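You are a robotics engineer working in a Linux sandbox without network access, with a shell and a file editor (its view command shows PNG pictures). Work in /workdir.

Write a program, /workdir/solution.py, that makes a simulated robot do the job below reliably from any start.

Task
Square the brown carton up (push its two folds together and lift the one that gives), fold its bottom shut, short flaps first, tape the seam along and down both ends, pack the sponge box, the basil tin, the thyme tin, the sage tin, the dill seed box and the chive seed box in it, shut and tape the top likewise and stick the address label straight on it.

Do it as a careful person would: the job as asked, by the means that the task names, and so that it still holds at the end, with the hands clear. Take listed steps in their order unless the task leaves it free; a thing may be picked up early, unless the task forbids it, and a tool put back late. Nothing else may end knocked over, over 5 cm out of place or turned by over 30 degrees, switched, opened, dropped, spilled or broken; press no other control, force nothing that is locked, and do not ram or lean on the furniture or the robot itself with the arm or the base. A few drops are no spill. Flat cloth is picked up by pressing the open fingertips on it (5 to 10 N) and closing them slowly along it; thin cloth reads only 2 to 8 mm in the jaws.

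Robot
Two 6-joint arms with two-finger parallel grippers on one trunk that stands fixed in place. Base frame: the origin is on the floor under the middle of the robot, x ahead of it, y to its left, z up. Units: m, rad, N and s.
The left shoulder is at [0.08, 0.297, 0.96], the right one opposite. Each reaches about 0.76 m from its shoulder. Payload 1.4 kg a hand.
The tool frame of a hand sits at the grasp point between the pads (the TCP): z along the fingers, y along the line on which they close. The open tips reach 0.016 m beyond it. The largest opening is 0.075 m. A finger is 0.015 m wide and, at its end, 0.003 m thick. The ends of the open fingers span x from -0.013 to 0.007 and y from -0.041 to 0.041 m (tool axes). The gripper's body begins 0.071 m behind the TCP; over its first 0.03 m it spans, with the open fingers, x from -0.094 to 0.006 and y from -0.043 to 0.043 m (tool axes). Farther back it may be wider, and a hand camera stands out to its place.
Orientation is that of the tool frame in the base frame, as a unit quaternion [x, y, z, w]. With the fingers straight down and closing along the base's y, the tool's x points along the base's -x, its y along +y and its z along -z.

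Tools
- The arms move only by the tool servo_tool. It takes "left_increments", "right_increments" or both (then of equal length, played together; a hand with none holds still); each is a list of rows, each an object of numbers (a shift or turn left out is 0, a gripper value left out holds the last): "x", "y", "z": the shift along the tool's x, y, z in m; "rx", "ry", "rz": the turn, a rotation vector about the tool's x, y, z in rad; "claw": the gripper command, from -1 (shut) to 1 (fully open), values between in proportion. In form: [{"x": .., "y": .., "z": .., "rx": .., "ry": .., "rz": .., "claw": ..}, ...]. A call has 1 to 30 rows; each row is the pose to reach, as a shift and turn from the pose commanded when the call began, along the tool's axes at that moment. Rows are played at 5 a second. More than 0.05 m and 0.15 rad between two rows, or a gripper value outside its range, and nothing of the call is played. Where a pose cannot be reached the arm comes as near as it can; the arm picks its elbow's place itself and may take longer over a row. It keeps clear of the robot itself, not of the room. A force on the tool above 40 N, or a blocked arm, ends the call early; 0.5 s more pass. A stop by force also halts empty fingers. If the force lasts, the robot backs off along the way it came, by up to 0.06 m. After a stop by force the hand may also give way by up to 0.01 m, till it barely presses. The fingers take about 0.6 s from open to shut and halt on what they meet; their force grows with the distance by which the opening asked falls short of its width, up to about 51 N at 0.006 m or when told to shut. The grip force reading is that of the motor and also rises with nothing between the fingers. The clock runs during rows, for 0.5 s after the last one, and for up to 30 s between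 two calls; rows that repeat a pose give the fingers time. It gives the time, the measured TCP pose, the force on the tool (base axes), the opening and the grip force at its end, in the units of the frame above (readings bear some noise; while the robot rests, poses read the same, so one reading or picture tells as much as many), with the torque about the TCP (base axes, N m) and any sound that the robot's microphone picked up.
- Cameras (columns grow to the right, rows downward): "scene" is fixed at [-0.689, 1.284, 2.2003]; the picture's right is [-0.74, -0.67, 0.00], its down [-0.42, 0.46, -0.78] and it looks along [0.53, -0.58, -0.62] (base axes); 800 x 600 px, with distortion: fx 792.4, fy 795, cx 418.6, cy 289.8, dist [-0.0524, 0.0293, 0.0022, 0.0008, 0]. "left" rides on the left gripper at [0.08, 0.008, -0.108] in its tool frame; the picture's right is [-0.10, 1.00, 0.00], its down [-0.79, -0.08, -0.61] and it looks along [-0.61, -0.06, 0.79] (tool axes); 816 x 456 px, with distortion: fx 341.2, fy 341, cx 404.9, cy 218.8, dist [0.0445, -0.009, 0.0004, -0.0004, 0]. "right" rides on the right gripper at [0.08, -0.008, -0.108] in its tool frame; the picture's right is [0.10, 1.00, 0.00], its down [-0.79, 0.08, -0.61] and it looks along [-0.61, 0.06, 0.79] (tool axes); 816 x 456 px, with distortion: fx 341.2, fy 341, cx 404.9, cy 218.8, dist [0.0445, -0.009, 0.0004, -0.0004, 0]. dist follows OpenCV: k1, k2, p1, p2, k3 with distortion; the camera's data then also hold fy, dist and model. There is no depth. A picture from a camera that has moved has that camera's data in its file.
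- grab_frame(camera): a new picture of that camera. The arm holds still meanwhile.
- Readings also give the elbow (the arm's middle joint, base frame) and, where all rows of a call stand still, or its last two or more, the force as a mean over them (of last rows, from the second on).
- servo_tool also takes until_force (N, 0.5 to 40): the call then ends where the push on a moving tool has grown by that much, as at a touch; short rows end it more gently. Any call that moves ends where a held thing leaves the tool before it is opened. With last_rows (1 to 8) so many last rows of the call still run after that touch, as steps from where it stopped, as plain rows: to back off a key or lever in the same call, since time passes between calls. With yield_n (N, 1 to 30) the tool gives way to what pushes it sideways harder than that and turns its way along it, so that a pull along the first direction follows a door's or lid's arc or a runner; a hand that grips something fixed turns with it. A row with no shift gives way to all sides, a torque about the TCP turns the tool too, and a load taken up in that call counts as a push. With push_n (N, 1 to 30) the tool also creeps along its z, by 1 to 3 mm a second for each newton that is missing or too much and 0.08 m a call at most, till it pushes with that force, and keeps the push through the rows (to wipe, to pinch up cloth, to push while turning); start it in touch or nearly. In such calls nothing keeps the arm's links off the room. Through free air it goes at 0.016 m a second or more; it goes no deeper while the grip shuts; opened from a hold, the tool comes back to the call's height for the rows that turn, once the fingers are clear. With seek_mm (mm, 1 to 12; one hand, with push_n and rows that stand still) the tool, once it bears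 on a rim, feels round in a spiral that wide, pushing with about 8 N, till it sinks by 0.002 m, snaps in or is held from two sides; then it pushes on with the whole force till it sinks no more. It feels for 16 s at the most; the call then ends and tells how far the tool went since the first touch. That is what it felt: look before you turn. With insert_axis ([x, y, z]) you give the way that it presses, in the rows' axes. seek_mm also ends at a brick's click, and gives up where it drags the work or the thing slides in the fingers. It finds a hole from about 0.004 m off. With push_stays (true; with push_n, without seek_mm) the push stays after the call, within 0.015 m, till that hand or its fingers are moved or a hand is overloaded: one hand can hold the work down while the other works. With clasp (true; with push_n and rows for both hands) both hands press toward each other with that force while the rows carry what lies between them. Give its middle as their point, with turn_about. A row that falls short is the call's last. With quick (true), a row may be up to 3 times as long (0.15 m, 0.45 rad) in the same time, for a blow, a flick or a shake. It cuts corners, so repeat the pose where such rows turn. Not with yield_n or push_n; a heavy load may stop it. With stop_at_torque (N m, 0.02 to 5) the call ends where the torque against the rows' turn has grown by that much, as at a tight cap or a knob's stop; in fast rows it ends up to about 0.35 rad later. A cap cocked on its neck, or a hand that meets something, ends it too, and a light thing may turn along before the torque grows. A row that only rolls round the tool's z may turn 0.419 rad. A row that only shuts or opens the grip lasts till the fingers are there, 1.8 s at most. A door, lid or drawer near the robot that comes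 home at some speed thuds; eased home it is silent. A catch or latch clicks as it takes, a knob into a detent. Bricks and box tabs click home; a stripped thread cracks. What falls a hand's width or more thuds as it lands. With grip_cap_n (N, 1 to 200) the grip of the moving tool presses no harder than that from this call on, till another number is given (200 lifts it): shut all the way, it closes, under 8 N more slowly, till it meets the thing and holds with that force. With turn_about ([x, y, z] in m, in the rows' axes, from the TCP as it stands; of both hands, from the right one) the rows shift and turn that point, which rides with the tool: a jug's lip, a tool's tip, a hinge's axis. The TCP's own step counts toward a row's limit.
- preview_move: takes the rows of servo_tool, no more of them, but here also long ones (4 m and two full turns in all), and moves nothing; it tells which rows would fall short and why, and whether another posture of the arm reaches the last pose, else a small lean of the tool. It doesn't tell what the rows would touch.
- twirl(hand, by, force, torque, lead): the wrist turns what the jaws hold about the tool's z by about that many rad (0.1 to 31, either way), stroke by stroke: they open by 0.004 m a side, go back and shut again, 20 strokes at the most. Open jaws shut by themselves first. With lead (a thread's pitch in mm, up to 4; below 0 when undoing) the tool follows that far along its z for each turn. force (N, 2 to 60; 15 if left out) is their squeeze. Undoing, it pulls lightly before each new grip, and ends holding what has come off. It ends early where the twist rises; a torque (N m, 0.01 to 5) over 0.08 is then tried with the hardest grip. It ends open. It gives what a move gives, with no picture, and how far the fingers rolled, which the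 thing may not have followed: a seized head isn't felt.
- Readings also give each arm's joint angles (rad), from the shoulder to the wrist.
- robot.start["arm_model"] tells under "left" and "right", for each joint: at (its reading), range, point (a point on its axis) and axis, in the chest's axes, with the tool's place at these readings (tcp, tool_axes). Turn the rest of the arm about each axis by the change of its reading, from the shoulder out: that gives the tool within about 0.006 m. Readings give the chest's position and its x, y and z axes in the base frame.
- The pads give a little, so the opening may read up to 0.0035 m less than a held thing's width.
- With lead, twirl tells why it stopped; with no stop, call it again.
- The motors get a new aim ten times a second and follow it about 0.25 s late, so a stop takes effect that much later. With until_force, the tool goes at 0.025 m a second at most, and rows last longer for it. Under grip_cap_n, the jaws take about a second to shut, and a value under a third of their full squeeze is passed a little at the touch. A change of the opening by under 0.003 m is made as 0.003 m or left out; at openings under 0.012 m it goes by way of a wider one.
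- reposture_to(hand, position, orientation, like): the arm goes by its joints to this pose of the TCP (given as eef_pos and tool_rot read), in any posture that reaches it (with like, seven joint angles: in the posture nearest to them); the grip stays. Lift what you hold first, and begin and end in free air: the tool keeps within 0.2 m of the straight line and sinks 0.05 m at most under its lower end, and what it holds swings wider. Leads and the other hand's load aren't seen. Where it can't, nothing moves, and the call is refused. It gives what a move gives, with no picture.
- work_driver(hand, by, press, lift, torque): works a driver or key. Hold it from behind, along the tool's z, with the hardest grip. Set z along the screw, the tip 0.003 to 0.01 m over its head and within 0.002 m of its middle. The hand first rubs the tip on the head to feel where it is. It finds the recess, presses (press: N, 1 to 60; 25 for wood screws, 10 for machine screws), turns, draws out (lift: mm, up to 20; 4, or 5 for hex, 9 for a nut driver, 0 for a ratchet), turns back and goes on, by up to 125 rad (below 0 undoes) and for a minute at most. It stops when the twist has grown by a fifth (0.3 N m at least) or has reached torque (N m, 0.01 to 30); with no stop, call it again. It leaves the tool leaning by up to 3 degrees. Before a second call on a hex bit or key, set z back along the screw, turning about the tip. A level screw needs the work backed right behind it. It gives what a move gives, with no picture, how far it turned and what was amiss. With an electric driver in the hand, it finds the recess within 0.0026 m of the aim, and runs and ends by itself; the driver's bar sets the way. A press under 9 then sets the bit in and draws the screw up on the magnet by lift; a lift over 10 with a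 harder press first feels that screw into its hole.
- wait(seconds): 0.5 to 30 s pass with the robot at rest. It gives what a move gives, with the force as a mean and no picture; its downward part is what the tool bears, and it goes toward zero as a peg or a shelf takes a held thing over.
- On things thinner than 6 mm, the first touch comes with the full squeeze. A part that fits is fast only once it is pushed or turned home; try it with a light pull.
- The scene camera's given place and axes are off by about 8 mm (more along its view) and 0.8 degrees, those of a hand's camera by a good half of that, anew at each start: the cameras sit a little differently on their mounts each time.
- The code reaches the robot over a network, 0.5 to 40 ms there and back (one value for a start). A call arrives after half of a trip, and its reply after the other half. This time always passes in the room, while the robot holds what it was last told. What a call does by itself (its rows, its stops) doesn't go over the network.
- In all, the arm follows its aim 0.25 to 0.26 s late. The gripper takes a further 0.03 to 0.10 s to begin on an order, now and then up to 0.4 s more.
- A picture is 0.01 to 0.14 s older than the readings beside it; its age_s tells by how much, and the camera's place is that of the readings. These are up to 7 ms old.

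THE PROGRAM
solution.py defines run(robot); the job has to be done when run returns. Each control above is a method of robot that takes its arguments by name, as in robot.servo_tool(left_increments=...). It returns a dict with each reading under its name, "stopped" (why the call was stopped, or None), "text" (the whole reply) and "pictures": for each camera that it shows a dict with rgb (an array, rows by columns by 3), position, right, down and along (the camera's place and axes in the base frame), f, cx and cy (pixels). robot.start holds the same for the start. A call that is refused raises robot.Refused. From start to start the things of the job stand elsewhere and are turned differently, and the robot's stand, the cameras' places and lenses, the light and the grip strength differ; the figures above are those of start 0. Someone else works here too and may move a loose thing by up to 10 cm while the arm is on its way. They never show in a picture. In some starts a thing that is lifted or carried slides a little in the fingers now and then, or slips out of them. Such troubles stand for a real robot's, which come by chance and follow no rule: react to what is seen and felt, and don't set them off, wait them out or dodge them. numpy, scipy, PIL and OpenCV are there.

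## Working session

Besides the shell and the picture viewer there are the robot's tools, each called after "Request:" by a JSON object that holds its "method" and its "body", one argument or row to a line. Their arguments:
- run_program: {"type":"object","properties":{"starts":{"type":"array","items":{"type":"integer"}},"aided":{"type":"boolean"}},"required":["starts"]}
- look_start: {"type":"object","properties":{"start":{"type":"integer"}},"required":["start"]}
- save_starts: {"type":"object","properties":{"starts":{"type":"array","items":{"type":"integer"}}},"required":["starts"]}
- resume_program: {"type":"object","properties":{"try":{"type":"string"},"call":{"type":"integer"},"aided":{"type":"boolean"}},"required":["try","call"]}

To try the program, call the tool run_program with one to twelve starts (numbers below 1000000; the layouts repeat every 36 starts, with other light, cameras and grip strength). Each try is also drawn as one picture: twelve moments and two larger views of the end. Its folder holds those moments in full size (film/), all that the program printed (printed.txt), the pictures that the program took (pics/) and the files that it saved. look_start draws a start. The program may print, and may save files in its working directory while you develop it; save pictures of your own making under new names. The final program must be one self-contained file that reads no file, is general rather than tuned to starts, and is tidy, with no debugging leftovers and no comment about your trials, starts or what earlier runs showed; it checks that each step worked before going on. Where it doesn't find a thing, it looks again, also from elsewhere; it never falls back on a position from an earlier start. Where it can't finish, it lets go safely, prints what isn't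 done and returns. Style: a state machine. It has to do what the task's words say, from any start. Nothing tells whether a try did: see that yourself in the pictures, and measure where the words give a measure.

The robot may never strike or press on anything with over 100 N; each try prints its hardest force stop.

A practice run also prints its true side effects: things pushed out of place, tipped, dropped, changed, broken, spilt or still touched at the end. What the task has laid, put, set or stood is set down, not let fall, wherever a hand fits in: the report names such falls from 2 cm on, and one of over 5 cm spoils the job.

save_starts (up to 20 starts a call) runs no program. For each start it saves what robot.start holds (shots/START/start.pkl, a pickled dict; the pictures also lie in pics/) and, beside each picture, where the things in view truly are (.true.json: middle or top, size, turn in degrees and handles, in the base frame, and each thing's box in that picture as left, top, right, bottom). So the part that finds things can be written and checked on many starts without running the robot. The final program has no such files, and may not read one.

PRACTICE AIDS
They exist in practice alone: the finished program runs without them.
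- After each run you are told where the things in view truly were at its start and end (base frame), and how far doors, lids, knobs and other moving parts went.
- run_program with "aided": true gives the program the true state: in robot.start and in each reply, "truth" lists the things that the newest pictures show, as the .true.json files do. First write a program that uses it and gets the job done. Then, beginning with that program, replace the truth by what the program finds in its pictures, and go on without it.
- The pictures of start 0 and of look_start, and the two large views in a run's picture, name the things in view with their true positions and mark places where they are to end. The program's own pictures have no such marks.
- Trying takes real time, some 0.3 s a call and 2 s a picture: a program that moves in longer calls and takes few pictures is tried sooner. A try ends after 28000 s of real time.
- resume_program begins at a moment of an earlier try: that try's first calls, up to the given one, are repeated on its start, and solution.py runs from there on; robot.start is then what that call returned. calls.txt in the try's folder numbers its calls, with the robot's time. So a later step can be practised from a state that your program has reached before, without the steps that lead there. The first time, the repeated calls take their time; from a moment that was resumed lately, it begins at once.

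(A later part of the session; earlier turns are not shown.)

```bash
cd /workdir; cat src/h_job.py
```

```text
# ------------------------------------------------------------------ the job

MOST_ATTEMPTS = 7
AJAR = rad(10)  # the opening from which a fold can be taken between the jaws


class State(Enum):
    SURVEY = 'find the things'
    OPEN = 'open the flat carton'
    SQUARE = 'square it up'
    STAND = 'stand it bottom up'
    FOLD_SHORT = 'fold the short flaps'
    FOLD_LONG = 'fold the long flaps'
    TAPE = 'tape the seam'
    CHECK_TAPE = 'see that the tape runs down both ends'
    TURN = 'turn the carton upright'
    PACK = 'pack the goods'
    RETURN_GUN = 'put the tape gun back'
    LABEL = 'stick the label on'
    DONE = 'done'


class Job:
    """Each state looks at the work and, unless it finds its step done, acts and comes round to look again."""

    def __init__(self, rig, bench, eyes):
        self.rig, self.bench, self.eyes = rig, bench, eyes
        self.state, self.attempt = State.SURVEY, 0
        self.hold = self.in_hand = None
        self.packed, self.strips, self.tape_lacking = [], Counter(), False
        self.squeeze, self.fold_height, self.spreads = 24, -0.0005, 0

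    def carry_out(self):
        """Go from state to state until the job is done or a step has failed too often."""
        visits = Counter()
        while self.state is not State.DONE:
            step = self.state, self.bench.carton and self.bench.carton.lie, len(self.packed)
            self.attempt = visits[step]
            visits[step] += 1
            if self.attempt > MOST_ATTEMPTS:
                return
            try:
                self.state = getattr(self, self.state.name.lower())()
            except Trouble as trouble:
                print(f'Trying to {self.state.value}: {trouble}.')
                if not self.recover(trouble):
                    return

    def recover(self, trouble):
        """Come clear after a step that failed, lay down what is still held, and look at what became of the carton."""
        rig = self.rig
        for _ in range(3):
            try:
                if isinstance(trouble, Slipped):
                    self.let_go()
                for hand in HANDS:
                    rig.back_off(hand)
                if self.hold is not None:
                    self.park_gun()
                if self.in_hand:
                    self.put_back()
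                if self.bench.carton:
                    self.eyes.find_carton()
                return True
            except Trouble as again:
                trouble = again
        return False

    def let_go(self):
        """What has slipped from a hand lies under it."""
        if self.hold is not None:
            self.release_gun(under(self.rig.at(RIGHT) @ inv(self.hold), GUN_HEIGHT))
        if self.in_hand:
            ware, grasp = self.in_hand
            self.release_ware(under(self.rig.at(LEFT) @ inv(grasp), self.bench.wares[ware.name][2, 3]))

    def leave(self):
        """Set down what is still held, and leave the tape gun in its place and the hands clear."""
        rig = self.rig
        for hand in HANDS:
            with contextlib.suppress(Trouble):
                if len(rig.loads[hand]):
                    rig.follow(hand, raised(rig.aim[hand], -0.25), speed=0.025, until_force=12)
        with contextlib.suppress(Trouble):
            self.let_go()
            if self.bench.gun is not None:
                self.return_gun()
        for hand in HANDS:
            with contextlib.suppress(Trouble):
                rig.travel(hand, REST[hand])

    def survey(self):
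        self.eyes.survey(aside=15 * self.attempt * (-1) ** self.attempt)
        return State.OPEN

    # ---- helpers

    def commands(self, frame, touches):
        return {hand: self.rig.poised(hand, frame @ T, frame[:3, :3] @ force) for hand, (T, force) in touches.items()}

    def work(self, frame, *touches, **options):
        self.rig.move(*(self.commands(frame, touch) for touch in touches), **options)

    def reach(self, frame, touches, **openings):
        """Bring the hands through free air to these touches, and make sure that the carton is still there."""
        for hand, T in self.commands(frame, touches).items():
            self.rig.travel(hand, T, openings.get(hand, 0.0))
        self.eyes.confirm_carton(touches)

    def room(self, hand, poses, ignore, enough=0.015):
        """How freely a hand can take these poses, up to what is enough."""
        joints = [inverse(hand, T) for T in poses]
        return min(min(enough, enough * margin / 0.15, self.rig.clearance(hand, q, 0.04, ignore)) for q, margin in joints)

    def parking(self):
        """The gun turned on its board so that the right hand can take it either way round."""
        def parked(back, turn):
            return self.bench.station @ pose((-back, 0.015, 0), Rz(rad(turn))) @ pose((-0.04, -0.012, 0))

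        def worth(way):
            rooms = [self.room(RIGHT, [parked(*way) @ hold], ('gun', 'board', 'table', 'carton'), 0.03)
                     for hold in (TAPING_HOLD, *CARRYING_HOLDS)]
            return min(rooms[0], max(rooms[1:])) - 0.03 * abs(way[0] - 0.12) - 1e-4 * abs(way[1] - 60)

        return parked(*max(grid((0.12, 0.105, 0.09, 0.075), (50, 60, 70, 80)), key=worth))

    def expect(self, **changes):
        self.bench.set_carton(replace(self.bench.carton, **changes))

    def attempting(self, **changes):
        """The carton is about to be changed so, unless the step fails."""
        self.bench.set_carton(replace(self.bench.carton, **changes), self.bench.carton)

    def site(self, carton, yaws, touches, held=(), beyond=0.0):
        """The best place for a carton, turned by one of the yaws, for these touches, with the gun held so and room beyond it."""
        rig, yaws = self.rig, rad(yaws)
        height = 0 if carton.lie is Lie.TUBE else carton.crease[2, 3] - TABLE
        low, high = carton.bounds[0], carton.bounds[1] + X * beyond
        outline = balls(np.unique(np.r_[grid(np.linspace(low[0], high[0], 7), (low[1], high[1]), (0.004, high[2])),
                                        grid((low[0], high[0]), np.linspace(low[1], high[1], 9), (0.004, high[2]))], axis=0))
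        poses = [(hand, raised(T, height), NO_LOAD, len(touch) > 1 and hand == [*touch][-1])
                 for touch in touches for hand, (T, _) in touch.items()]
        poses += [(RIGHT, raised(G, height) @ TAPING_HOLD, carried(inv(TAPING_HOLD), GUN_SHAPE), True) for G in held]
        things = rig.around(('carton', 'table'))
        others = rig.around(('carton', 'table', 'gun')) if held else things
        things = things + list(gun_boxes(self.parking).values())

        def worth(place):
            ring = carried(place, outline)
            rooms = [rig.gaps(ring, things).min(), self.bench.on_the_table(ring) + 0.05]
            if min(rooms) < 0.002:
                return min(rooms) - 1
            arms = {}
            for hand, T, load, paired in poses:
                q, margin = inverse(hand, place @ T)
                if margin < -0.4:
                    return margin
                arms[hand] = rig.shape(hand, q, 0.0)
                rooms += [0.1 * margin, rig.gaps(np.r_[arms[hand], carried(place @ T, load)], others).min()]
                if paired:
                    rooms.append(between(arms[LEFT], arms[RIGHT]) - 0.008 * (not held))
            rooms = np.minimum(rooms, 0.02)
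            return rooms.min() + rooms.mean() - 0.01 * norm(apart(place, carton.place) * vec(1, 0.1))

        if min(yaws) - 0.1 < yaw_of(carton.place) < max(yaws) + 0.1:
            staying = worth(carton.place) + 0.008
        else:
            staying = -np.inf
        if staying > 0.04:
            return carton.place
        places = grid(np.arange(0.32, 0.58, 0.03), np.arange(-0.18, 0.23, 0.03), yaws)
        x, y, yaw = max(places, key=lambda place: worth(standing_at(*place)))
        best = max((standing_at(x + dx, y + dy, yaw) for dx, dy in grid(*[(-0.012, 0, 0.012)] * 2)), key=worth)
        return carton.place if staying >= worth(best) else best

    def shove(self, goal):
        """Slide the standing carton between the fingertips to another place; false if it is there already."""
        carton = self.bench.carton
        if goal is carton.place:
            return False
        start, end = carton.crease, replace(carton, place=goal).crease
        self.reach(start, at_ends(0.025, height=0.005))
        self.work(start, at_ends(force=3), speed=0.04, dwell=1)
        self.attempting(place=goal)
        self.rig.move(*(self.commands(blend(start, end, t), at_ends(force=3)) for t in np.linspace(0, 1, 7)[1:]),
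                      speed=0.05, turn=0.25, dwell=2)
        self.work(end, at_ends(0.025, height=0.005), speed=0.05)
        return True

    def settle(self, yaws, touches, **needs):
        """Bring the standing carton to where these touches can be made; gives the frame of its upper crease."""
        for _ in range(3):
            goal = self.site(self.bench.carton, yaws, touches, **needs)
            if not self.shove(goal) or all(vec(*apart(self.eyes.find_carton().place, goal)) < (0.02, rad(8))):
                break
        return self.bench.carton.crease

    def come_over(self, hand, place, grasp_at, find, heights, opening):
        """Bring a hand down over a thing by steps, following it if it is moved; gives the thing's place and the grasp."""
        for _ in range(5):
            grasp = grasp_at(place)
            for height in heights:
                hover = raised(place @ grasp, height)
                if height == heights[0]:
                    self.rig.travel(hand, hover, opening, dwell=1)
                else:
                    self.rig.follow(hand, hover, speed=0.06, dwell=1)
                place = find()
                if any(vec(*apart(self.rig.aim[hand], raised(place @ grasp, height))) > (0.015, 0.2)):
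                    break
            else:
                return place, grasp
        raise Trouble('the hand did not come over what it is to take')

    # ---- squaring and standing up

    def open(self):
        tube = self.eyes.find_carton()
        if tube.opening > AJAR:
            return State.SQUARE
        goal = self.site(tube, (-10, 0, 10), SQUARING)
        if any(vec(*apart(goal, tube.place)) > (0.015, rad(12))):
            self.drag(goal)
        self.break_open(self.bench.carton.place)
        return State.OPEN

    def drag(self, goal):
        start = self.bench.carton.place
        self.reach(start, on_flat(0.05))
        self.work(start, on_flat(0.006), on_flat(0, 5), speed=0.06, dwell=2)
        self.attempting(place=goal)
        self.rig.move(*(self.commands(blend(start, goal, t), on_flat(0, 5)) for t in (0.33, 0.67, 1)),
                      speed=0.04, turn=0.2, dwell=2)
        self.work(goal, on_flat(0.05))
        self.eyes.find_carton()

    def feel_table(self, C, hands):
        """How much higher than reckoned each of these hands finds the table, beside the flat carton's folds."""
        touches = {hand: at_folds(0, gap=0.012)[hand][0] for hand in hands}
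        self.work(C, {hand: (raised(T, -apply(T, FINGERTIP)[2] - 0.003), -3 * Z) for hand, T in touches.items()}, speed=0.04, dwell=2)
        return Counter({hand: self.rig.tip(hand)[2] - TABLE - 0.0007 for hand in hands})

    def break_open(self, C):
        """Push the folds together and lift the one that gives, till the creases take a set."""
        rig, squeeze = self.rig, self.squeeze
        self.reach(C, at_folds(0, gap=0.012, height=0.05))
        table = self.feel_table(C, HANDS)
        table[RIGHT] += self.fold_height

        def folds(angle, *how, **where):
            return lifted(at_folds(rad(angle), *how, **where), table)

        self.work(C, folds(0, gap=0.012, height=0.002), folds(0, gap=0.002, height=0.001), speed=0.04, dwell=1)
        self.work(C, folds(0, gap=-0.003, height=0.0005), folds(0, 3, -0.003), folds(0, 5), speed=0.025, dwell=1)
        table[RIGHT] += 0.8 * (apply(C @ folds(0)[RIGHT][0], FINGERTIP) - rig.tip(RIGHT))[2]
        self.work(C, folds(0, 5), folds(0, 8), speed=0.025, dwell=1)
        self.work(C, folds(2.5, 12), folds(3.5, 15), folds(6, squeeze - 3), speed=0.03, dwell=3)
        if norm(rig.tip(LEFT) - rig.tip(RIGHT)) < 0.335:
            self.work(C, folds(6, 11), folds(3, 6), folds(0), at_folds(0, gap=0.012, height=0.02), speed=0.04)
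            self.fold_height -= 0.001
            raise Trouble('a finger slipped over a fold')
        self.attempting(opening=rad(15))
        self.squeeze, self.fold_height = min(squeeze + 2, 28), self.fold_height + 0.0005
        self.work(C, folds(11, squeeze), folds(18, squeeze), folds(26, squeeze - 3), folds(36, squeeze - 7), folds(46, 12), speed=0.04)
        rig.wait(5)
        self.work(C, folds(36, 8), folds(24, 5), folds(12, 2), folds(12, gap=0.015, height=0.01), folds(12, gap=0.015, height=0.07), speed=0.04)

    def square(self):
        """Push the tube upright, where there is room for it, and lay it over the other way so that it springs back to square."""
        tube = self.bench.carton
        C, start = tube.place, deg(tube.opening)
        if not AJAR < tube.opening < rad(72):
            return State.OPEN if tube.opening <= AJAR else State.STAND
        goal = self.site(replace(tube, place=C @ pose(-0.12 * Y), opening=rad(150)), (-10, 0, 10), SQUARED)
        self.reach(C, caging(tube.opening, gap=0.014, height=0.04), right=CAGE)
        table = self.feel_table(C, [LEFT])

        def folds(angle, *how, **where):
            return lifted(caging(rad(angle), *how, **where), table)

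        self.work(C, folds(start, gap=0.012, height=0.003), folds(start, gap=-0.002, height=0.001), folds(start, 5), speed=0.03, dwell=1)
        self.bench.set_carton(replace(tube, place=goal, opening=rad(85)), replace(tube, place=goal, opening=rad(45)), tube)
        easing = ((22, 17, 0), (33, 14, 0), (45, 11, 0), (55, 9, 0.15), (65, 7, 0.4), (78, 5.5, 1))
        self.rig.move(*(self.commands(blend(C, goal, part), folds(angle, force, height=0.0015 * (part > 0)))
                        for angle, force, part in easing if angle > start), speed=0.04, turn=0.3, dwell=2)
        self.lay_over(goal @ pose(Y * np.clip(apply(inv(goal), self.rig.tip(LEFT))[1] - 0.112, -0.01, 0.02)), table)
        self.eyes.find_carton()
        return State.SQUARE

    def lay_over(self, C, table):
        """The left hand keeps the tube from sliding as long as there is room for it; then the right one presses the tube down."""
        def over(angle, inward=0.0, down=0.0, **where):
            return over_fold(rad(angle), vec(0, inward, -down), **where)

        def stop(angle, force=0.0, gap=0.0, height=0.001):
            return lifted({LEFT: at_folds(rad(angle), force, gap, height)[LEFT]}, table)

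        self.work(C, over(90, 4, 5) | stop(90, 3), over(102, 3, 9) | stop(102, 2), over(113, 2, 12) | stop(113), speed=0.04, dwell=2)
        self.work(C, stop(113, 0, 0.05, 0.03), stop(113, 0, 0.14, 0.11), stop(0, 0, 0.24, 0.2))
< truncated lines 301-376 >
...{other: clear, hand: on_long_flap(hand, 0, 0.061, gap=0.022)})
        self.work(B, {other: on_long_flap(other, 0, stop, gap=0.015)})
        self.work(B, *map(folding, (0, 6, 12, 20, 30, 45, 60, 75, 88, 90)), speed=0.03)
        self.rig.wait(7)
        self.work(B, *({hand: folding(angle, False)[hand]} for angle in (80, 65, 50, 35, 20)),
                  {other: clear, hand: on_long_flap(hand, rad(15), 0.075, gap=0.02)}, speed=0.06)
        flaps[0 if near else 2] = SPRUNG[0]
        self.expect(flaps=flaps)
        self.eyes.find_carton()
        return State.FOLD_LONG

    # ---- taping

    def take_gun(self, hold):
        rig = self.rig
        G, _ = self.come_over(RIGHT, self.bench.gun, lambda place: hold, self.eyes.find_gun, (0.07, 0.045), 0.05)
        rig.follow(RIGHT, raised(G @ hold, 0.04), G @ hold, speed=0.05, dwell=1)
        rig.grip(RIGHT, 0)
        if abs(rig.width(RIGHT) - HANDLE_WIDTH) > 0.005:
            rig.grip(RIGHT, 0.05)
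            raise Trouble('the hand missed the tape gun')
        self.hold, rig.loads[RIGHT] = hold, carried(inv(hold), GUN_SHAPE)
        self.bench.set_gun(None)
        return G

    def put_gun(self, G):
        """Lower the gun till it stands, which is sooner if it has slid in the fingers."""
        with contextlib.suppress(Trouble):
            self.rig.follow(RIGHT, bearing(raised(G, 0.003), self.hold), G @ self.hold, speed=0.025, dwell=1, until_force=18)
        self.release_gun(G)

    def release_gun(self, G):
        self.hold, self.rig.loads[RIGHT] = None, NO_LOAD
        self.bench.set_gun(G)
        self.rig.grip(RIGHT, 0.05)
        self.rig.follow(RIGHT, raised(self.rig.aim[RIGHT], 0.07))
        self.eyes.find_gun()

    def park_gun(self):
        self.rig.travel(RIGHT, bearing(raised(self.parking, 0.05), self.hold), speed=0.15)
        self.put_gun(self.parking)

    def move_gun(self, goal):
        """Carry the gun low over its board to another place on it."""
        way = [raised(blend(self.bench.gun, goal, t), height) for t in (0, 0.5, 1) for height in (0, 0.04)]
        start = self.take_gun(max(CARRYING_HOLDS, key=lambda hold: self.room(RIGHT, [G @ hold for G in way], ('gun', 'board'))))
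        self.rig.follow(RIGHT, *(bearing(raised(blend(start, goal, t), 0.03), self.hold) for t in np.linspace(0, 1, 5)), speed=0.07)
        self.put_gun(goal)

    def tape(self):
        rig, bench = self.rig, self.bench
        if bench.carton.shut and not self.tape_lacking:
            return State.CHECK_TAPE
        if any(vec(*apart(bench.gun, self.parking)) > (0.04, rad(20))):
            self.move_gun(self.parking)
        B = self.settle((48, 56, 64), [astride(), on_corner()], held=TAPING)
        G = self.take_gun(TAPING_HOLD)
        rig.follow(RIGHT, bearing(raised(G, 0.06), self.hold), speed=0.08)
        rig.travel(RIGHT, bearing(B @ on_seam(-0.16, 0.03), self.hold), speed=0.15)
        self.reach(B, astride(0.09), left=0.055)
        self.hold = self.eyes.find_hold(self.hold, trusting=self.attempt > 1)
        rig.loads[RIGHT] = carried(inv(self.hold), GUN_SHAPE)
        self.strips[bench.carton.lie] += 1
        self.tape_lacking = False
        self.lay_tape(B)
        rig.travel(LEFT, REST[LEFT])
        self.park_gun()
        self.eyes.find_carton()
        return State.CHECK_TAPE

    def check_tape(self):
        lie = self.bench.carton.lie
        if not self.bench.carton.shut:
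            return State.FOLD_LONG
        if lie is Lie.BOTTOM_UP:
            self.settle(TURNING_YAWS, TURNING, beyond=0.05)
        else:
            self.settle(LABELLING_YAWS, LABELLING)
        if self.eyes.sees_bare_end():
            self.tape_lacking = self.strips[lie] < 2
            if self.tape_lacking:
                return State.TAPE
            print('The tape may not run down both ends.')
        return State.TURN if lie is Lie.BOTTOM_UP else State.RETURN_GUN

    def lay_tape(self, B):
        """Roll the tape up one short wall, along the seam and down the other, then cut it."""
        rig, lead = self.rig, np.zeros(3)

        def gun(along, height, lean=0, push=NO_FORCE):
            command = bearing(B @ on_seam(along, height, lean), self.hold, B[:3, :3] @ push)
            return {RIGHT: shifted(command, B[:3, :3] @ (lead * (push == 0)))}

        def roll(along, height, lean=0, push=NO_FORCE, speed=0.04, within=0.004):
            """The tape holds the soft arm back, so the command leads by as much as the roller is seen to lag."""
            for _ in range(4):
                rig.move(gun(along, height, lean, push), speed=speed, turn=0.3, dwell=1)
                miss = vec(0, along, height + 0.003) - apply(inv(B) @ rig.at(RIGHT) @ inv(self.hold), ROLLER)
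                if push.any():
                    miss *= (push == 0) * (0, 1, 1)
                if norm(miss) < within:
                    return
                lead[:] = np.clip(lead + 0.8 * miss, -0.025, 0.025)

        def left(touch):
            return self.commands(B, touch)

        roll(-0.16, -0.055, speed=0.08)
        self.work(B, astride(0.06), astride(0.01), astride(force=-20 * Z), speed=0.05, dwell=2)
        self.expect(flaps=rad([90] * 4))
        rig.move(gun(-0.14, -0.06), gun(-0.125, -0.06, 0, 6.5 * Y) | left(astride(force=-20 * Z - 4 * Y)), speed=0.04, dwell=2)
        roll(-0.125, -0.012, 0, 6.5 * Y, speed=0.03)
        rig.move(gun(-0.128, -0.006) | left(astride(force=-20 * Z)), speed=0.04)
        roll(-0.128, 0.017)
        roll(-0.104, 0.017)
        lead[2] = 0
        rig.move(gun(-0.102, 0.0115, 0, -7 * Z), speed=0.04, dwell=1)
        roll(-0.055, 0.0115, 0, -7 * Z, speed=0.03, within=0.01)
        self.work(B, astride(0.06), speed=0.06)
        rig.travel(LEFT, left(on_corner(0.025))[LEFT], 0)
        self.work(B, on_corner(force=2), on_corner(force=20), speed=0.06, dwell=2)
        rig.move(gun(0.03, 0.0115, 26, -7 * Z), speed=0.05, turn=0.3)
        roll(0.105, 0.0115, 52, -7 * Z, speed=0.05)
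        rig.move(gun(0.11, 0.014, 52), speed=0.04)
        roll(0.135, 0.013, 52)
        rig.move(gun(0.148, -0.005, 52), gun(0.148, -0.018, 52), speed=0.04, dwell=1)
        roll(0.134, -0.02, 52, within=0.003)
        lead[1] = 0
        for height in -0.021, -0.06:
            rig.move(gun(0.125, height, 52, -5.5 * Y), speed=0.03, dwell=2)
        for lean in (40, 33):
            rig.move(gun(0.125, -0.06, lean, -5.5 * Y), speed=0.04, turn=0.25, dwell=2)
        lead[:] = 0
        rig.move(gun(0.135, -0.06, 36), gun(0.155, -0.04, 40), speed=0.05)
        self.work(B, on_corner(force=2), speed=0.05, dwell=1)
        rig.move(gun(0.15, 0.035, 45) | left(on_corner(0.04)), gun(0.03, 0.045, 26), gun(-0.08, 0.05), speed=0.09)

    def return_gun(self):
        distance, angle = apart(self.bench.gun, self.bench.station)
        if distance < 0.02 and angle < rad(12):
            return State.LABEL
        self.move_gun(self.bench.station)
        return State.RETURN_GUN

    # ---- turning over and packing

    def turn(self):
        carton = self.bench.carton
        if carton.lie is Lie.UPRIGHT:
            return State.PACK
        if carton.lie is Lie.BOTTOM_UP:
            self.settle(TURNING_YAWS, TURNING, beyond=0.05)
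            self.swing(FIRST_QUARTER, Lie.ON_SIDE)
        else:
            self.swing(SECOND_QUARTER, Lie.UPRIGHT)
        return State.TURN

    def swing(self, way, lie):
        """Lift the carton on an off-centre axle, so that it swings, and roll it on to a quarter turn."""
        carton, (start, top, *roll) = self.bench.carton, np.array(way)
        C = carton.place
        self.reach(C, on_axle(*start, gap=0.02))
        self.attempting(place=C @ pose(X * roll[-1][0]), lie=lie, flaps=np.zeros(4))
        self.work(C, on_axle(*start, force=8), speed=0.05, dwell=1)
        self.work(C, *(on_axle(*start + (top - start) * t, force=8) for t in (0.35, 0.7, 1)), speed=0.04, turn=0.3, dwell=2)
        self.work(C, *(on_axle(*stop, force=8) for stop in roll), speed=0.04, dwell=2)
        self.work(C, on_axle(*roll[-1], gap=0.02), speed=0.05)
        self.eyes.find_carton()

    def pack(self):
        waiting = [ware for ware in WARES if ware not in self.packed]
        if not waiting:
            return State.FOLD_SHORT
        if not self.packed and self.bench.carton.flaps[::2].max() > rad(9):
            self.spread(self.settle(FOLDING_YAWS, FOLDING))
        if not self.packed or self.attempt:
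            self.settle((-35, -20, -5), PACKING)
        self.rig.travel(RIGHT, REST[RIGHT])
        if not self.packed or self.attempt:
            self.eyes.find_wares(waiting)
        self.pick(waiting[0])
        self.stow(*self.in_hand)
        self.eyes.find_carton()
        return State.PACK

    def pick(self, ware):
        """Take a ware by its top with the left hand."""
        rig, opening, ideal = self.rig, min(JAW, ware.size[1] + 0.022), packing_lean(ware.along)

        def grasp_at(place):
            def worth(way):
                q, margin = inverse(LEFT, place @ pose(R=Rz(way[0])) @ on_ware(ware, way[1]))
                room = rig.clearance(LEFT, q, opening, ('table', 'tray', ware.name))
                ease = 3 * min(margin, 0.15) + 0.2 * min(q[2], 1) - 0.02 * abs(q[5])
                return ease + 40 * min(room, 0.012) - 0.3 * abs(way[1] - ideal)

            turn, lean = max(grid(rad(np.arange(0, 360, 45 if ware.round else 180)), ideal + rad((-25, -15, -8, 0, 8))), key=worth)
            return pose(R=Rz(turn)) @ on_ware(ware, lean)

        place, grasp = self.come_over(LEFT, self.bench.wares[ware.name], grasp_at, lambda: self.eyes.find_ware(ware), (0.06, 0.03), opening)
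        T = place @ grasp
        rig.follow(LEFT, raised(T, 0.027), T, speed=0.05, dwell=1)
        rig.grip(LEFT, 0, force=15)
        if abs(rig.width(LEFT) - ware.size[1]) > 0.005:
            rig.grip(LEFT, opening)
            raise Trouble(f'the hand missed the {ware.name}')
        self.in_hand, rig.loads[LEFT] = (ware, grasp), balls(inv(grasp)[:3, 3], ware.size[2] / 2 + 0.005)
        self.bench.forget(ware.name)
        rig.follow(LEFT, raised(T, 0.06))

    def put_back(self):
        ware, grasp = self.in_hand
        place = self.bench.wares[ware.name]
        self.rig.travel(LEFT, raised(place @ grasp, 0.06))
        self.rig.follow(LEFT, raised(place @ grasp, 0.002), speed=0.05, dwell=1)
        self.release_ware(place)

    def release_ware(self, place):
        ware, self.in_hand, self.rig.loads[LEFT] = self.in_hand[0], None, NO_LOAD
        self.bench.set_ware(ware, place)
        self.rig.grip(LEFT, min(JAW, ware.size[1] + 0.015))
        self.rig.follow(LEFT, raised(self.rig.aim[LEFT], 0.05))

    def stow(self, ware, grasp):
        rig, floor, lean = self.rig, raised(self.bench.carton.place, 0.008), np.arctan2(grasp[2, 0], -grasp[2, 2])
        boxes, held = shaft(floor) + rig.around(('carton', 'table')), inv(on_ware(ware, lean))

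        def fitted(across, along, height, room, hold):
            T = floor @ in_carton(ware, lean, across, along, height)
            T = rig.eased(LEFT, T, held[:3, 3], boxes, ware.size[1] + 0.006, room, hold)
            thing = inv(floor) @ T @ held
            return raised(T, height + abs(thing[2, :3]) @ ware.size / 2 - thing[2, 3])

        over = 0.006 + max(other.base + other.size[2] for other in self.packed or [ware])
        way = [fitted(0, 0.023, height, 0.012, 0.3) for height in (0.19, 0.14, 0.11, over + 0.015)]
        down = [fitted(ware.across, ware.along, over, 0.005, 1), fitted(ware.across, ware.along, ware.base + 0.003, 0.005, 2)]
        rig.travel(LEFT, way[0], dwell=1)
        self.eyes.confirm_carton(HANDS)
        try:
            rig.follow(LEFT, *way[1:], speed=0.08)
            rig.follow(LEFT, *down, speed=0.04, dwell=1)
            self.count_packed()
            rig.grip(LEFT, ware.size[1] + 0.008)
            rig.follow(LEFT, raised(down[-1], max(0.03, over - ware.base)), way[-1], speed=0.05)
            if ware is WARES[0]:
                rig.grip(LEFT, 0)
                rig.follow(LEFT, *(rig.eased(LEFT, floor @ T, FINGERTIP, boxes, 0.0, 0.005, 2) for T in MAKING_ROOM), speed=0.04)
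        except Slipped:
            self.count_packed()
        finally:
            rig.follow(LEFT, *(T for T in way[2:0:-1] if T[2, 3] > rig.aim[LEFT][2, 3]), way[0])

    def count_packed(self):
        self.packed.append(self.in_hand[0])
        self.in_hand, self.rig.loads[LEFT] = None, NO_LOAD

    # ---- labelling

    def label(self):
        rig = self.rig
        if self.eyes.sees_label_on_carton():
            return State.DONE
        self.settle(LABELLING_YAWS, LABELLING)
        L = self.eyes.find_label()
        rig.travel(RIGHT, L @ on_label(-0.03, 0.06), 0.024)
        rig.follow(RIGHT, L @ on_label(-0.03, 0.004), L @ on_label(), speed=0.04, dwell=1)
        rig.follow(RIGHT, L @ on_label(0.003, 0.009), speed=0.02, dwell=2, opening={RIGHT: 0.01})
        rig.follow(RIGHT, L @ on_label(0.005, 0.012), speed=0.02, dwell=1)
        rig.grip(RIGHT, 0, force=20)
        rig.follow(RIGHT, L @ on_label(0.008, 0.035), L @ on_label(0.02, 0.07), L @ on_label(0.02, 0.15), speed=0.04)
        self.lay_label()
        self.eyes.find_carton()
        return State.LABEL

    def lay_label(self):
        """Set the hanging end down, lay the rest after it, and hold it down while the jaws let go."""
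        rig = self.rig
        with contextlib.suppress(Trouble):
            self.reach(self.bench.carton.crease, smoothing(0.13, 0.06))
        B = self.bench.carton.crease
        rig.follow(RIGHT, B @ unrolling(52, 0.065), speed=0.1)
        rig.follow(RIGHT, B @ unrolling(52, 0.035), speed=0.06, dwell=3)
        B = B @ self.eyes.find_hanging_label(B)
        rig.follow(RIGHT, B @ unrolling(52, 0.02), *(B @ unrolling(slope) for slope in (52, 42, 30, 20, 10, 2)), speed=0.035, dwell=1)
        self.dab(B, np.linspace(0.048, -0.005, 5))
        rig.follow(RIGHT, B @ unrolling(2, 0.004), opening={RIGHT: 0.01}, dwell=3)
        rig.follow(RIGHT, B @ pose(-0.04 * Y) @ unrolling(2, 0.004), speed=0.03)
        rig.follow(RIGHT, B @ pose(-0.1 * Y) @ unrolling(2, 0.04))
        self.dab(B, np.linspace(-0.005, -0.05, 5))
        self.work(B, smoothing(-0.05, 0.05), speed=0.06)

    def dab(self, B, places):
        """Press the label down at these places along it; a stroke would drag the carton."""
        for before, along in zip(np.r_[places[0], places], places):
            self.work(B, smoothing(before, 0.008), smoothing(along, 0.008), smoothing(along, force=3.5), speed=0.06, dwell=2)


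def run(robot):
    rig = Rig(robot)
    bench = Bench(rig)
    job = Job(rig, bench, Eyes(rig, bench))
    job.carry_out()
    job.leave()
    if job.state is not State.DONE:
        left_out = ', '.join(ware.name for ware in WARES if ware not in job.packed) or 'nothing'
        print(f'Not done: {job.state.value}, and all that follows it. Not packed: {left_out}.')
```

```bash
cd /workdir; sed -n 298,380p src/h_job.py
```

```text
        self.work(C, over(90, 4, 5) | stop(90, 3), over(102, 3, 9) | stop(102, 2), over(113, 2, 12) | stop(113), speed=0.04, dwell=2)
        self.work(C, stop(113, 0, 0.05, 0.03), stop(113, 0, 0.14, 0.11), stop(0, 0, 0.24, 0.2))
        self.work(C, over(122, 0, 12), over(131, 0, 10), over(139, 0, 8), speed=0.04, dwell=10)
        self.work(C, *(over(angle, gap=0.003) for angle in (130, 118, 105, 90)), over(88, gap=0.02, height=0.04), speed=0.05)

    def stand(self):
        rig, carton = self.rig, self.bench.carton
        if carton.lie is Lie.BOTTOM_UP:
            return State.FOLD_SHORT
        lying = carton.place @ pose(-Y * 0.076 * np.cos(carton.opening))
        goal = self.site(replace(carton, lie=Lie.BOTTOM_UP), FOLDING_YAWS, FOLDING)

        def worth(way):
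            reach, tip, pinch, turn = flipping(*way, lying, goal)
            return self.room(way[0], reach + tip + turn, ('carton',)) - 0.01 * way[1]

        hand, slant = max(itertools.product(HANDS, rad((30, 45, 60))), key=worth)
        reach, tip, pinch, turn = flipping(hand, slant, lying, goal)
        rig.travel(OTHER[hand], REST[OTHER[hand]])
        rig.travel(hand, reach[0], 0.04)
        self.eyes.confirm_carton([hand])
        self.attempting(place=goal, lie=Lie.BOTTOM_UP)
        try:
            rig.follow(hand, reach[1], *tip, speed=0.05)
            rig.follow(hand, pinch, speed=0.03, opening={hand: 0}, dwell=3, grip_cap_n=200)
            rig.follow(hand, *turn, speed=0.08, dwell=1)
            rig.follow(hand, raised(turn[-1], -0.028), speed=0.03, dwell=1)
        finally:
            rig.grip(hand, 0.04)
            rig.follow(hand, rig.aim[hand] @ pose(-Z * 0.05))
        self.eyes.find_carton()
        return State.STAND

    # ---- folding

    def spread(self, B):
        """Bend the long flaps out a little: leaning in, they would bar the way of the short ones."""
        self.reach(B, spreading(-0.018, 0.04))
        self.work(B, spreading(-0.018), speed=0.05)
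        self.work(B, spreading(0), spreading(min(0.009 + 0.002 * self.spreads, 0.015), force=3.5), speed=0.02, dwell=10)
        self.work(B, spreading(-0.015), spreading(-0.015, 0.04), speed=0.04)
        self.spreads += 1
        self.eyes.find_carton()

    def fold_short(self):
        flaps = self.bench.carton.flaps
        if flaps[1::2].min() > rad(78):
            return State.FOLD_LONG
        B = self.settle(FOLDING_YAWS, FOLDING)
        if flaps[::2].max() > rad(3) or self.bench.carton.lie is Lie.UPRIGHT or self.attempt:
            self.spread(B)
            B = self.settle(FOLDING_YAWS, FOLDING)
        self.reach(B, on_short_flaps(0, gap=0.025))
        self.work(B, *(on_short_flaps(a, 4) for a in rad(np.linspace(0, 160, 17))), speed=0.06)
        self.rig.wait(8)
        self.work(B, *(on_short_flaps(a) for a in rad(np.linspace(160, 60, 11))), on_short_flaps(rad(60), gap=0.03), speed=0.06)
        self.expect(flaps=rad((0, 86, 0, 86)))
        self.eyes.find_carton()
        return State.FOLD_SHORT

    def fold_long(self):
        """Fold one long flap down, the near one first, while the other hand keeps the carton from sliding."""
        flaps = self.bench.carton.flaps.copy()
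        far, near = flaps[::2] > rad(40)
        if far and near:
            return State.TAPE
        B = self.settle(FOLDING_YAWS, FOLDING)
        hand, other = HANDS if near else HANDS[::-1]
        stop = -0.015 if far or near else 0.035

        def folding(angle, pressed=True):
            radius = 0.061 - angle / 9000
            push = 4.4 * min(1, angle / 12) * vec(np.cos(rad(angle)), 0, -np.sin(rad(angle)) - 0.3) * pressed
            return {hand: on_long_flap(hand, rad(angle), radius, -8 * Z if angle == 90 and pressed else push),
                    other: on_long_flap(other, rad(1.6 * push[0]) * (stop > 0), stop, push * X, gap=0.002 * (angle == 90))}

        clear = on_long_flap(other, 0, max(stop, 0.01), gap=0.022)
        self.reach(B, {other: clear, hand: on_long_flap(hand, 0, 0.061, gap=0.022)})
        self.work(B, {other: on_long_flap(other, 0, stop, gap=0.015)})
        self.work(B, *map(folding, (0, 6, 12, 20, 30, 45, 60, 75, 88, 90)), speed=0.03)
        self.rig.wait(7)
        self.work(B, *({hand: folding(angle, False)[hand]} for angle in (80, 65, 50, 35, 20)),
```

```bash
cd /workdir; cat src/c_rig.py
```

```text
# ------------------------------------------------------------------ moving

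TABLE = 0.74
HEADROOM = 0.0035  # the hands keep this much above their poses, as the arms are stiff upright and would press hard
ROW_TIME = 0.2
NO_FORCE, NO_LOAD = np.zeros(3), np.zeros((0, 4))
SHOULDERS = balls([shoulder(hand) + Z * up for hand in HANDS for up in (-0.04, 0.01)], 0.06)


class Trouble(Exception):
    """A step did not work."""


class Slipped(Trouble):
    """A held thing left the fingers."""


class Rig:
    """Both arms, in calibrated poses, and what they must keep clear of."""

    def __init__(self, robot):
        self.robot = robot
        self.reply = robot.start
        self.errors = {hand: np.zeros(15) for hand in HANDS}
        self.aim = {hand: self.at(hand) for hand in HANDS}
        self.adrift, self.astray = set(HANDS), set()
        self.loads = dict.fromkeys(HANDS, NO_LOAD)
        self.obstacles = {'table': (pose((0.7, 0, TABLE - 0.3)), vec(0.5, 1.2, 0.3)),
                          'stand': (pose((0, 0, 0.868)), vec(0.14, 0.48, 0.028)),
                          'column': (pose((0, 0, 0.5)), vec(0.1, 0.1, 0.35)),
                          'mast': (pose((-0.04, 0, 1.3)), vec(0.03, 0.03, 0.4))}
        self.random = np.random.default_rng(0)

    def calibrate(self, errors):
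        told = {hand: self.told(hand, self.aim[hand]) for hand in HANDS}
        self.errors = dict(zip(HANDS, errors))
        self.aim = {hand: self.true(hand, told[hand]) for hand in HANDS}

    def true(self, hand, T):
        """Where the tool is when the motors read T."""
        q = inverse(hand, T)[0]
        return raised(actual(hand, q, self.errors[hand]) @ inv(forward(hand, q)) @ T, -HEADROOM)

    def told(self, hand, T):
        """What the motors read when the tool is at T."""
        guess = T
        for _ in range(3):
            guess = guess @ inv(self.true(hand, guess)) @ T
        return guess

    def reading(self, hand):
        return pose(self.reply[hand + '_eef_pos'], Rotation.from_quat(self.reply[hand + '_tool_rot']).as_matrix())

    def at(self, hand):
        return self.true(hand, self.reading(hand))

    def tip(self, hand):
        return apply(self.at(hand), FINGERTIP)

    def joints(self, hand):
        return np.delete(self.reply[hand + '_joint angles'], 2)

    def width(self, hand):
        return self.reply[hand + '_gripper_width']

    def force(self, hand):
        return np.array(self.reply[hand + '_contact_force'])

    def margin(self, hand, T):
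        """How far the joints keep from their limits with the tool at T."""
        return inverse(hand, self.told(hand, T))[1]

    def anchor(self, hand):
        """Moves count from the commanded pose, which is not known after a stop: set it to where the hand is."""
        with contextlib.suppress(self.robot.Refused):
            reply, T = self.reply, self.at(hand)
            self.reply = self.robot.reposture_to(hand=hand, position=list(reply[hand + '_eef_pos']), like=list(reply[hand + '_joint angles']),
                                                 orientation=list(reply[hand + '_tool_rot']))
            self.aim[hand] = T
            if not self.reply['stopped']:
                self.adrift.discard(hand)
                self.astray.discard(hand)

    def play(self, rows, opening=None, **options):
        """Play rows of {hand: pose}; opening is {hand: metres between the jaws}, with 0 for shut."""
        elbows = [[inverse(hand, self.told(hand, T))[0][2] for T in (self.aim[hand], rows[-1][hand])] for hand in rows[0]]
        if any(min(ends) < STRETCHED and np.ptp(ends) > 0.05 for ends in elbows):
            rows = rows + rows[-1:] * 10
        while rows:
            for hand in self.adrift & set(rows[0]):
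                self.anchor(hand)
            sent = {hand: [reachable(hand, self.told(hand, row[hand])) for row in rows[:30]] for hand in rows[0]}
            increments = {}
            for hand, poses in sent.items():
                back = inv(self.told(hand, self.aim[hand]))
                steps = [np.r_[D[:3, 3], rotvec(D[:3, :3])].tolist() for D in (back @ T for T in poses)]
                claw = {'claw': min(2 * float(opening[hand]) / JAW - 1, 1)} if hand in (opening or ()) else {}
                increments[hand + '_increments'] = [dict(zip(('x', 'y', 'z', 'rx', 'ry', 'rz'), s), **claw) for s in steps]
            try:
                self.reply = self.robot.servo_tool(**increments, **options)
            except self.robot.Refused as refusal:
                raise Trouble(f'a move was refused: {refusal}')
            stopped = self.reply['stopped']
            short = re.search(r'out of reach.*?row (\d+).*?short by ([\d.]+) m and ([\d.]+) rad', self.reply['text'])
            slip = re.search(r'row (\d+).*left the tool', stopped or '')
            played = int((slip or short).group(1)) if slip or short else min(len(rows), 30)
            nearly = short and float(short.group(2)) <= 0.012 and float(short.group(3)) <= 0.1
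            for hand, poses in sent.items():
                self.aim[hand] = self.at(hand) if stopped else self.true(hand, poses[played - 1])
            if stopped or short:
                (self.astray if nearly and not stopped else self.adrift).update(sent)
            if slip and any(len(self.loads[hand]) for hand in sent):
                raise Slipped('what was held slipped from the fingers')
            if short and not nearly or stopped and not slip:
                raise Trouble('a hand met something' if stopped else 'a pose was out of reach')
            rows = rows[played:]

    def move(self, *stops, speed=0.1, turn=0.5, dwell=0, **options):
        """Move the hands together in straight lines through stops of {hand: pose}."""
        rows, last = [], {hand: self.aim[hand] for stop in stops for hand in stop}
        for stop in stops:
            goal = {**last, **stop}
            seconds = max(max(vec(*apart(last[hand], goal[hand])) / (speed, turn)) for hand in goal)
            count = max(1, int(np.ceil(seconds / ROW_TIME - 0.01)))
            rows += [{hand: blend(last[hand], goal[hand], k / count) for hand in goal} for k in range(1, count + 1)]
            last = goal
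        self.play(rows + [last] * dwell, **options)

    def follow(self, hand, *poses, **options):
        self.move(*({hand: T} for T in poses), **options)

    def grip(self, hand, opening, force=200):
        self.play([{hand: self.aim[hand]}] * 5, {hand: opening}, grip_cap_n=force)

    def wait(self, seconds):
        self.reply = self.robot.wait(seconds=seconds)

    def picture(self, hand):
        return self.robot.grab_frame(camera=hand)['pictures'][hand]

    def parts(self, hand):
        T, links = arm_parts(hand, inverse(hand, self.at(hand))[0])
        return links + [carried(T, part) for part in hand_parts(round(self.width(hand), 3))]

    def shape(self, hand, q, width=None, bare=False):
        T, links = arm_parts(hand, q)
        tool = hand_parts(round(self.width(hand) if width is None else width, 3))
        return np.concatenate([*links, carried(T, np.concatenate([*tool, NO_LOAD if bare else self.loads[hand]]))])

    def gaps(self, spheres, boxes):
        return np.min([box_distance(spheres[:, :3], *box) for box in boxes], axis=0) - spheres[:, 3]

    def around(self, ignore=()):
        return [box for name, box in self.obstacles.items() if not name.startswith(ignore)]

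    def clearance(self, hand, q, width=None, ignore=(), other=None):
        """The least distance of an arm from the obstacles and the other arm's spheres, and from the shoulders below its elbow."""
        spheres = self.shape(hand, q, width)
        gap = min(self.gaps(spheres, self.around(ignore)).min(), between(spheres[5:], SHOULDERS))
        if other is None:
            return gap
        return min(gap, between(spheres, other) - 0.01)

    def eased(self, hand, T, point, boxes, width=0.0, room=0.01, hold=1.0):
        """The pose near T that is within reach and leaves room to the boxes; a point of the tool is held in place."""
        def moved(x):
            return T @ pose(point) @ nudge(x) @ pose(-point)

        def faults(x):
            q, margins = solve(hand, moved(x))
            tight = np.maximum(room - self.gaps(self.shape(hand, q, width, bare=True), boxes), 0)
            return np.r_[hold * x[:3], 0.025 * x[3:], tight, 0.3 * np.maximum(0.08 - margins, 0)]

        if not faults(np.zeros(6)).any():
            return T
        return moved(least_squares(faults, np.zeros(6), x_scale=[0.1] * 3 + [1] * 3, max_nfev=20, ftol=1e-3).x)

    def poised(self, hand, T, force=NO_FORCE, point=FINGERTIP, width=0.0):
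        """The command that has a point of the tool, placed as at T, exert a force on the carton."""
        T = self.eased(hand, T, point, self.around(('carton', 'table')), width, room=0.008, hold=5)
        return pressing(hand, T, force, point)

    def standing(self, hand):
        return self.shape(hand, inverse(hand, self.at(hand))[0])

    def plan(self, hand, start, goal, width):
        """Joint waypoints from start to goal that keep clear of everything, or None."""
        other = self.standing(OTHER[hand])
        ends = [(q, self.clearance(hand, q, width, other=other)) for q in (start, goal)]

        def length(a, b):
            return norm((a - b) * LEVERS, axis=-1)

        def free(a, b):
            for q in np.linspace(a, b, int(length(a, b) / 0.015) + 2)[1:]:
                need = min(0.035, *(gap + 0.15 * length(q, end) for end, gap in ends)) - 0.004
                if self.clearance(hand, q, width, other=other) < need:
                    return False
            return True

        if free(start, goal):
            return [start, goal]
        trees = [[start]], [[goal]]
        low = np.maximum(np.minimum(start, goal) - 0.9, LIMITS[:, 0] + 0.09)
        high = np.minimum(np.maximum(start, goal) + 0.9, LIMITS[:, 1] - 0.09)
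        for attempt in range(1500):
            grown, far = trees[attempt % 2], trees[1 - attempt % 2]
            sample = self.random.uniform(low, high)
            branch = min(grown, key=lambda path: length(path[-1], sample))
            q = branch[-1] + (sample - branch[-1]) * min(1, 0.12 / length(branch[-1], sample))
            if not free(branch[-1], q):
                continue
            grown.append(branch + [q])
            near = min(far, key=lambda path: length(path[-1], q))
            if free(q, near[-1]):
                path = (grown[-1] + near[::-1])[::-1 if attempt % 2 else 1]
                short = [start]
                while len(path) > 1:
                    skip = next(k for k in range(len(path) - 1, 0, -1) if k == 1 or free(path[0], path[k]))
                    path = path[skip:]
                    short.append(path[0])
                return short
        return None

    def travel(self, hand, T, opening=None, speed=0.22, dwell=0):
        """Take a hand through free air to T, setting its jaws on the way."""
        if hand in self.astray | self.adrift:
            self.anchor(hand)
        T = self.true(hand, reachable(hand, self.told(hand, T)))
        width = max(self.width(hand), opening or 0)
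        path = self.plan(hand, inverse(hand, self.aim[hand])[0], inverse(hand, T)[0], width)
        if path is None:
            raise Trouble(f'no free way for the {hand} hand')
        rows = []
        for a, b in zip(path, path[1:]):
            fine = [forward(hand, q) for q in np.linspace(a, b, 21)]
            seconds = 20 * max(max(vec(*apart(A, B)) / (speed, 3 * speed)) for A, B in zip(fine, fine[1:]))
            pace = np.ones(int(seconds / ROW_TIME) + 3)
            pace[[1, -2]], pace[[0, -1]] = 0.7, 0.35
            rows += [{hand: forward(hand, a + (b - a) * t)} for t in np.cumsum(pace) / pace.sum()]
        self.play(rows + rows[-1:] * dwell, None if opening is None else {hand: opening})

    def back_off(self, hand, room=0.03):
        """Draw a hand straight away from whatever it is near."""
        for _ in range(3):
            T, other = self.at(hand), self.standing(OTHER[hand])

            def clear(T):
                q, margin = inverse(hand, T)
                return self.clearance(hand, q, other=other) + min(margin, 0)

            if clear(T) > room:
                return
            ways = [Z, -T[:3, 2]] + [unit(Rz(a) @ vec(1, 0, up)) for a in rad(range(0, 360, 45)) for up in (0.2, 1.2)]
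            way = max(ways, key=lambda way: sum(clear(shifted(T, way * step)) for step in (0.01, 0.02, 0.04)))
            with contextlib.suppress(Trouble):
                self.follow(hand, shifted(T, way * 0.04), speed=0.06)
```

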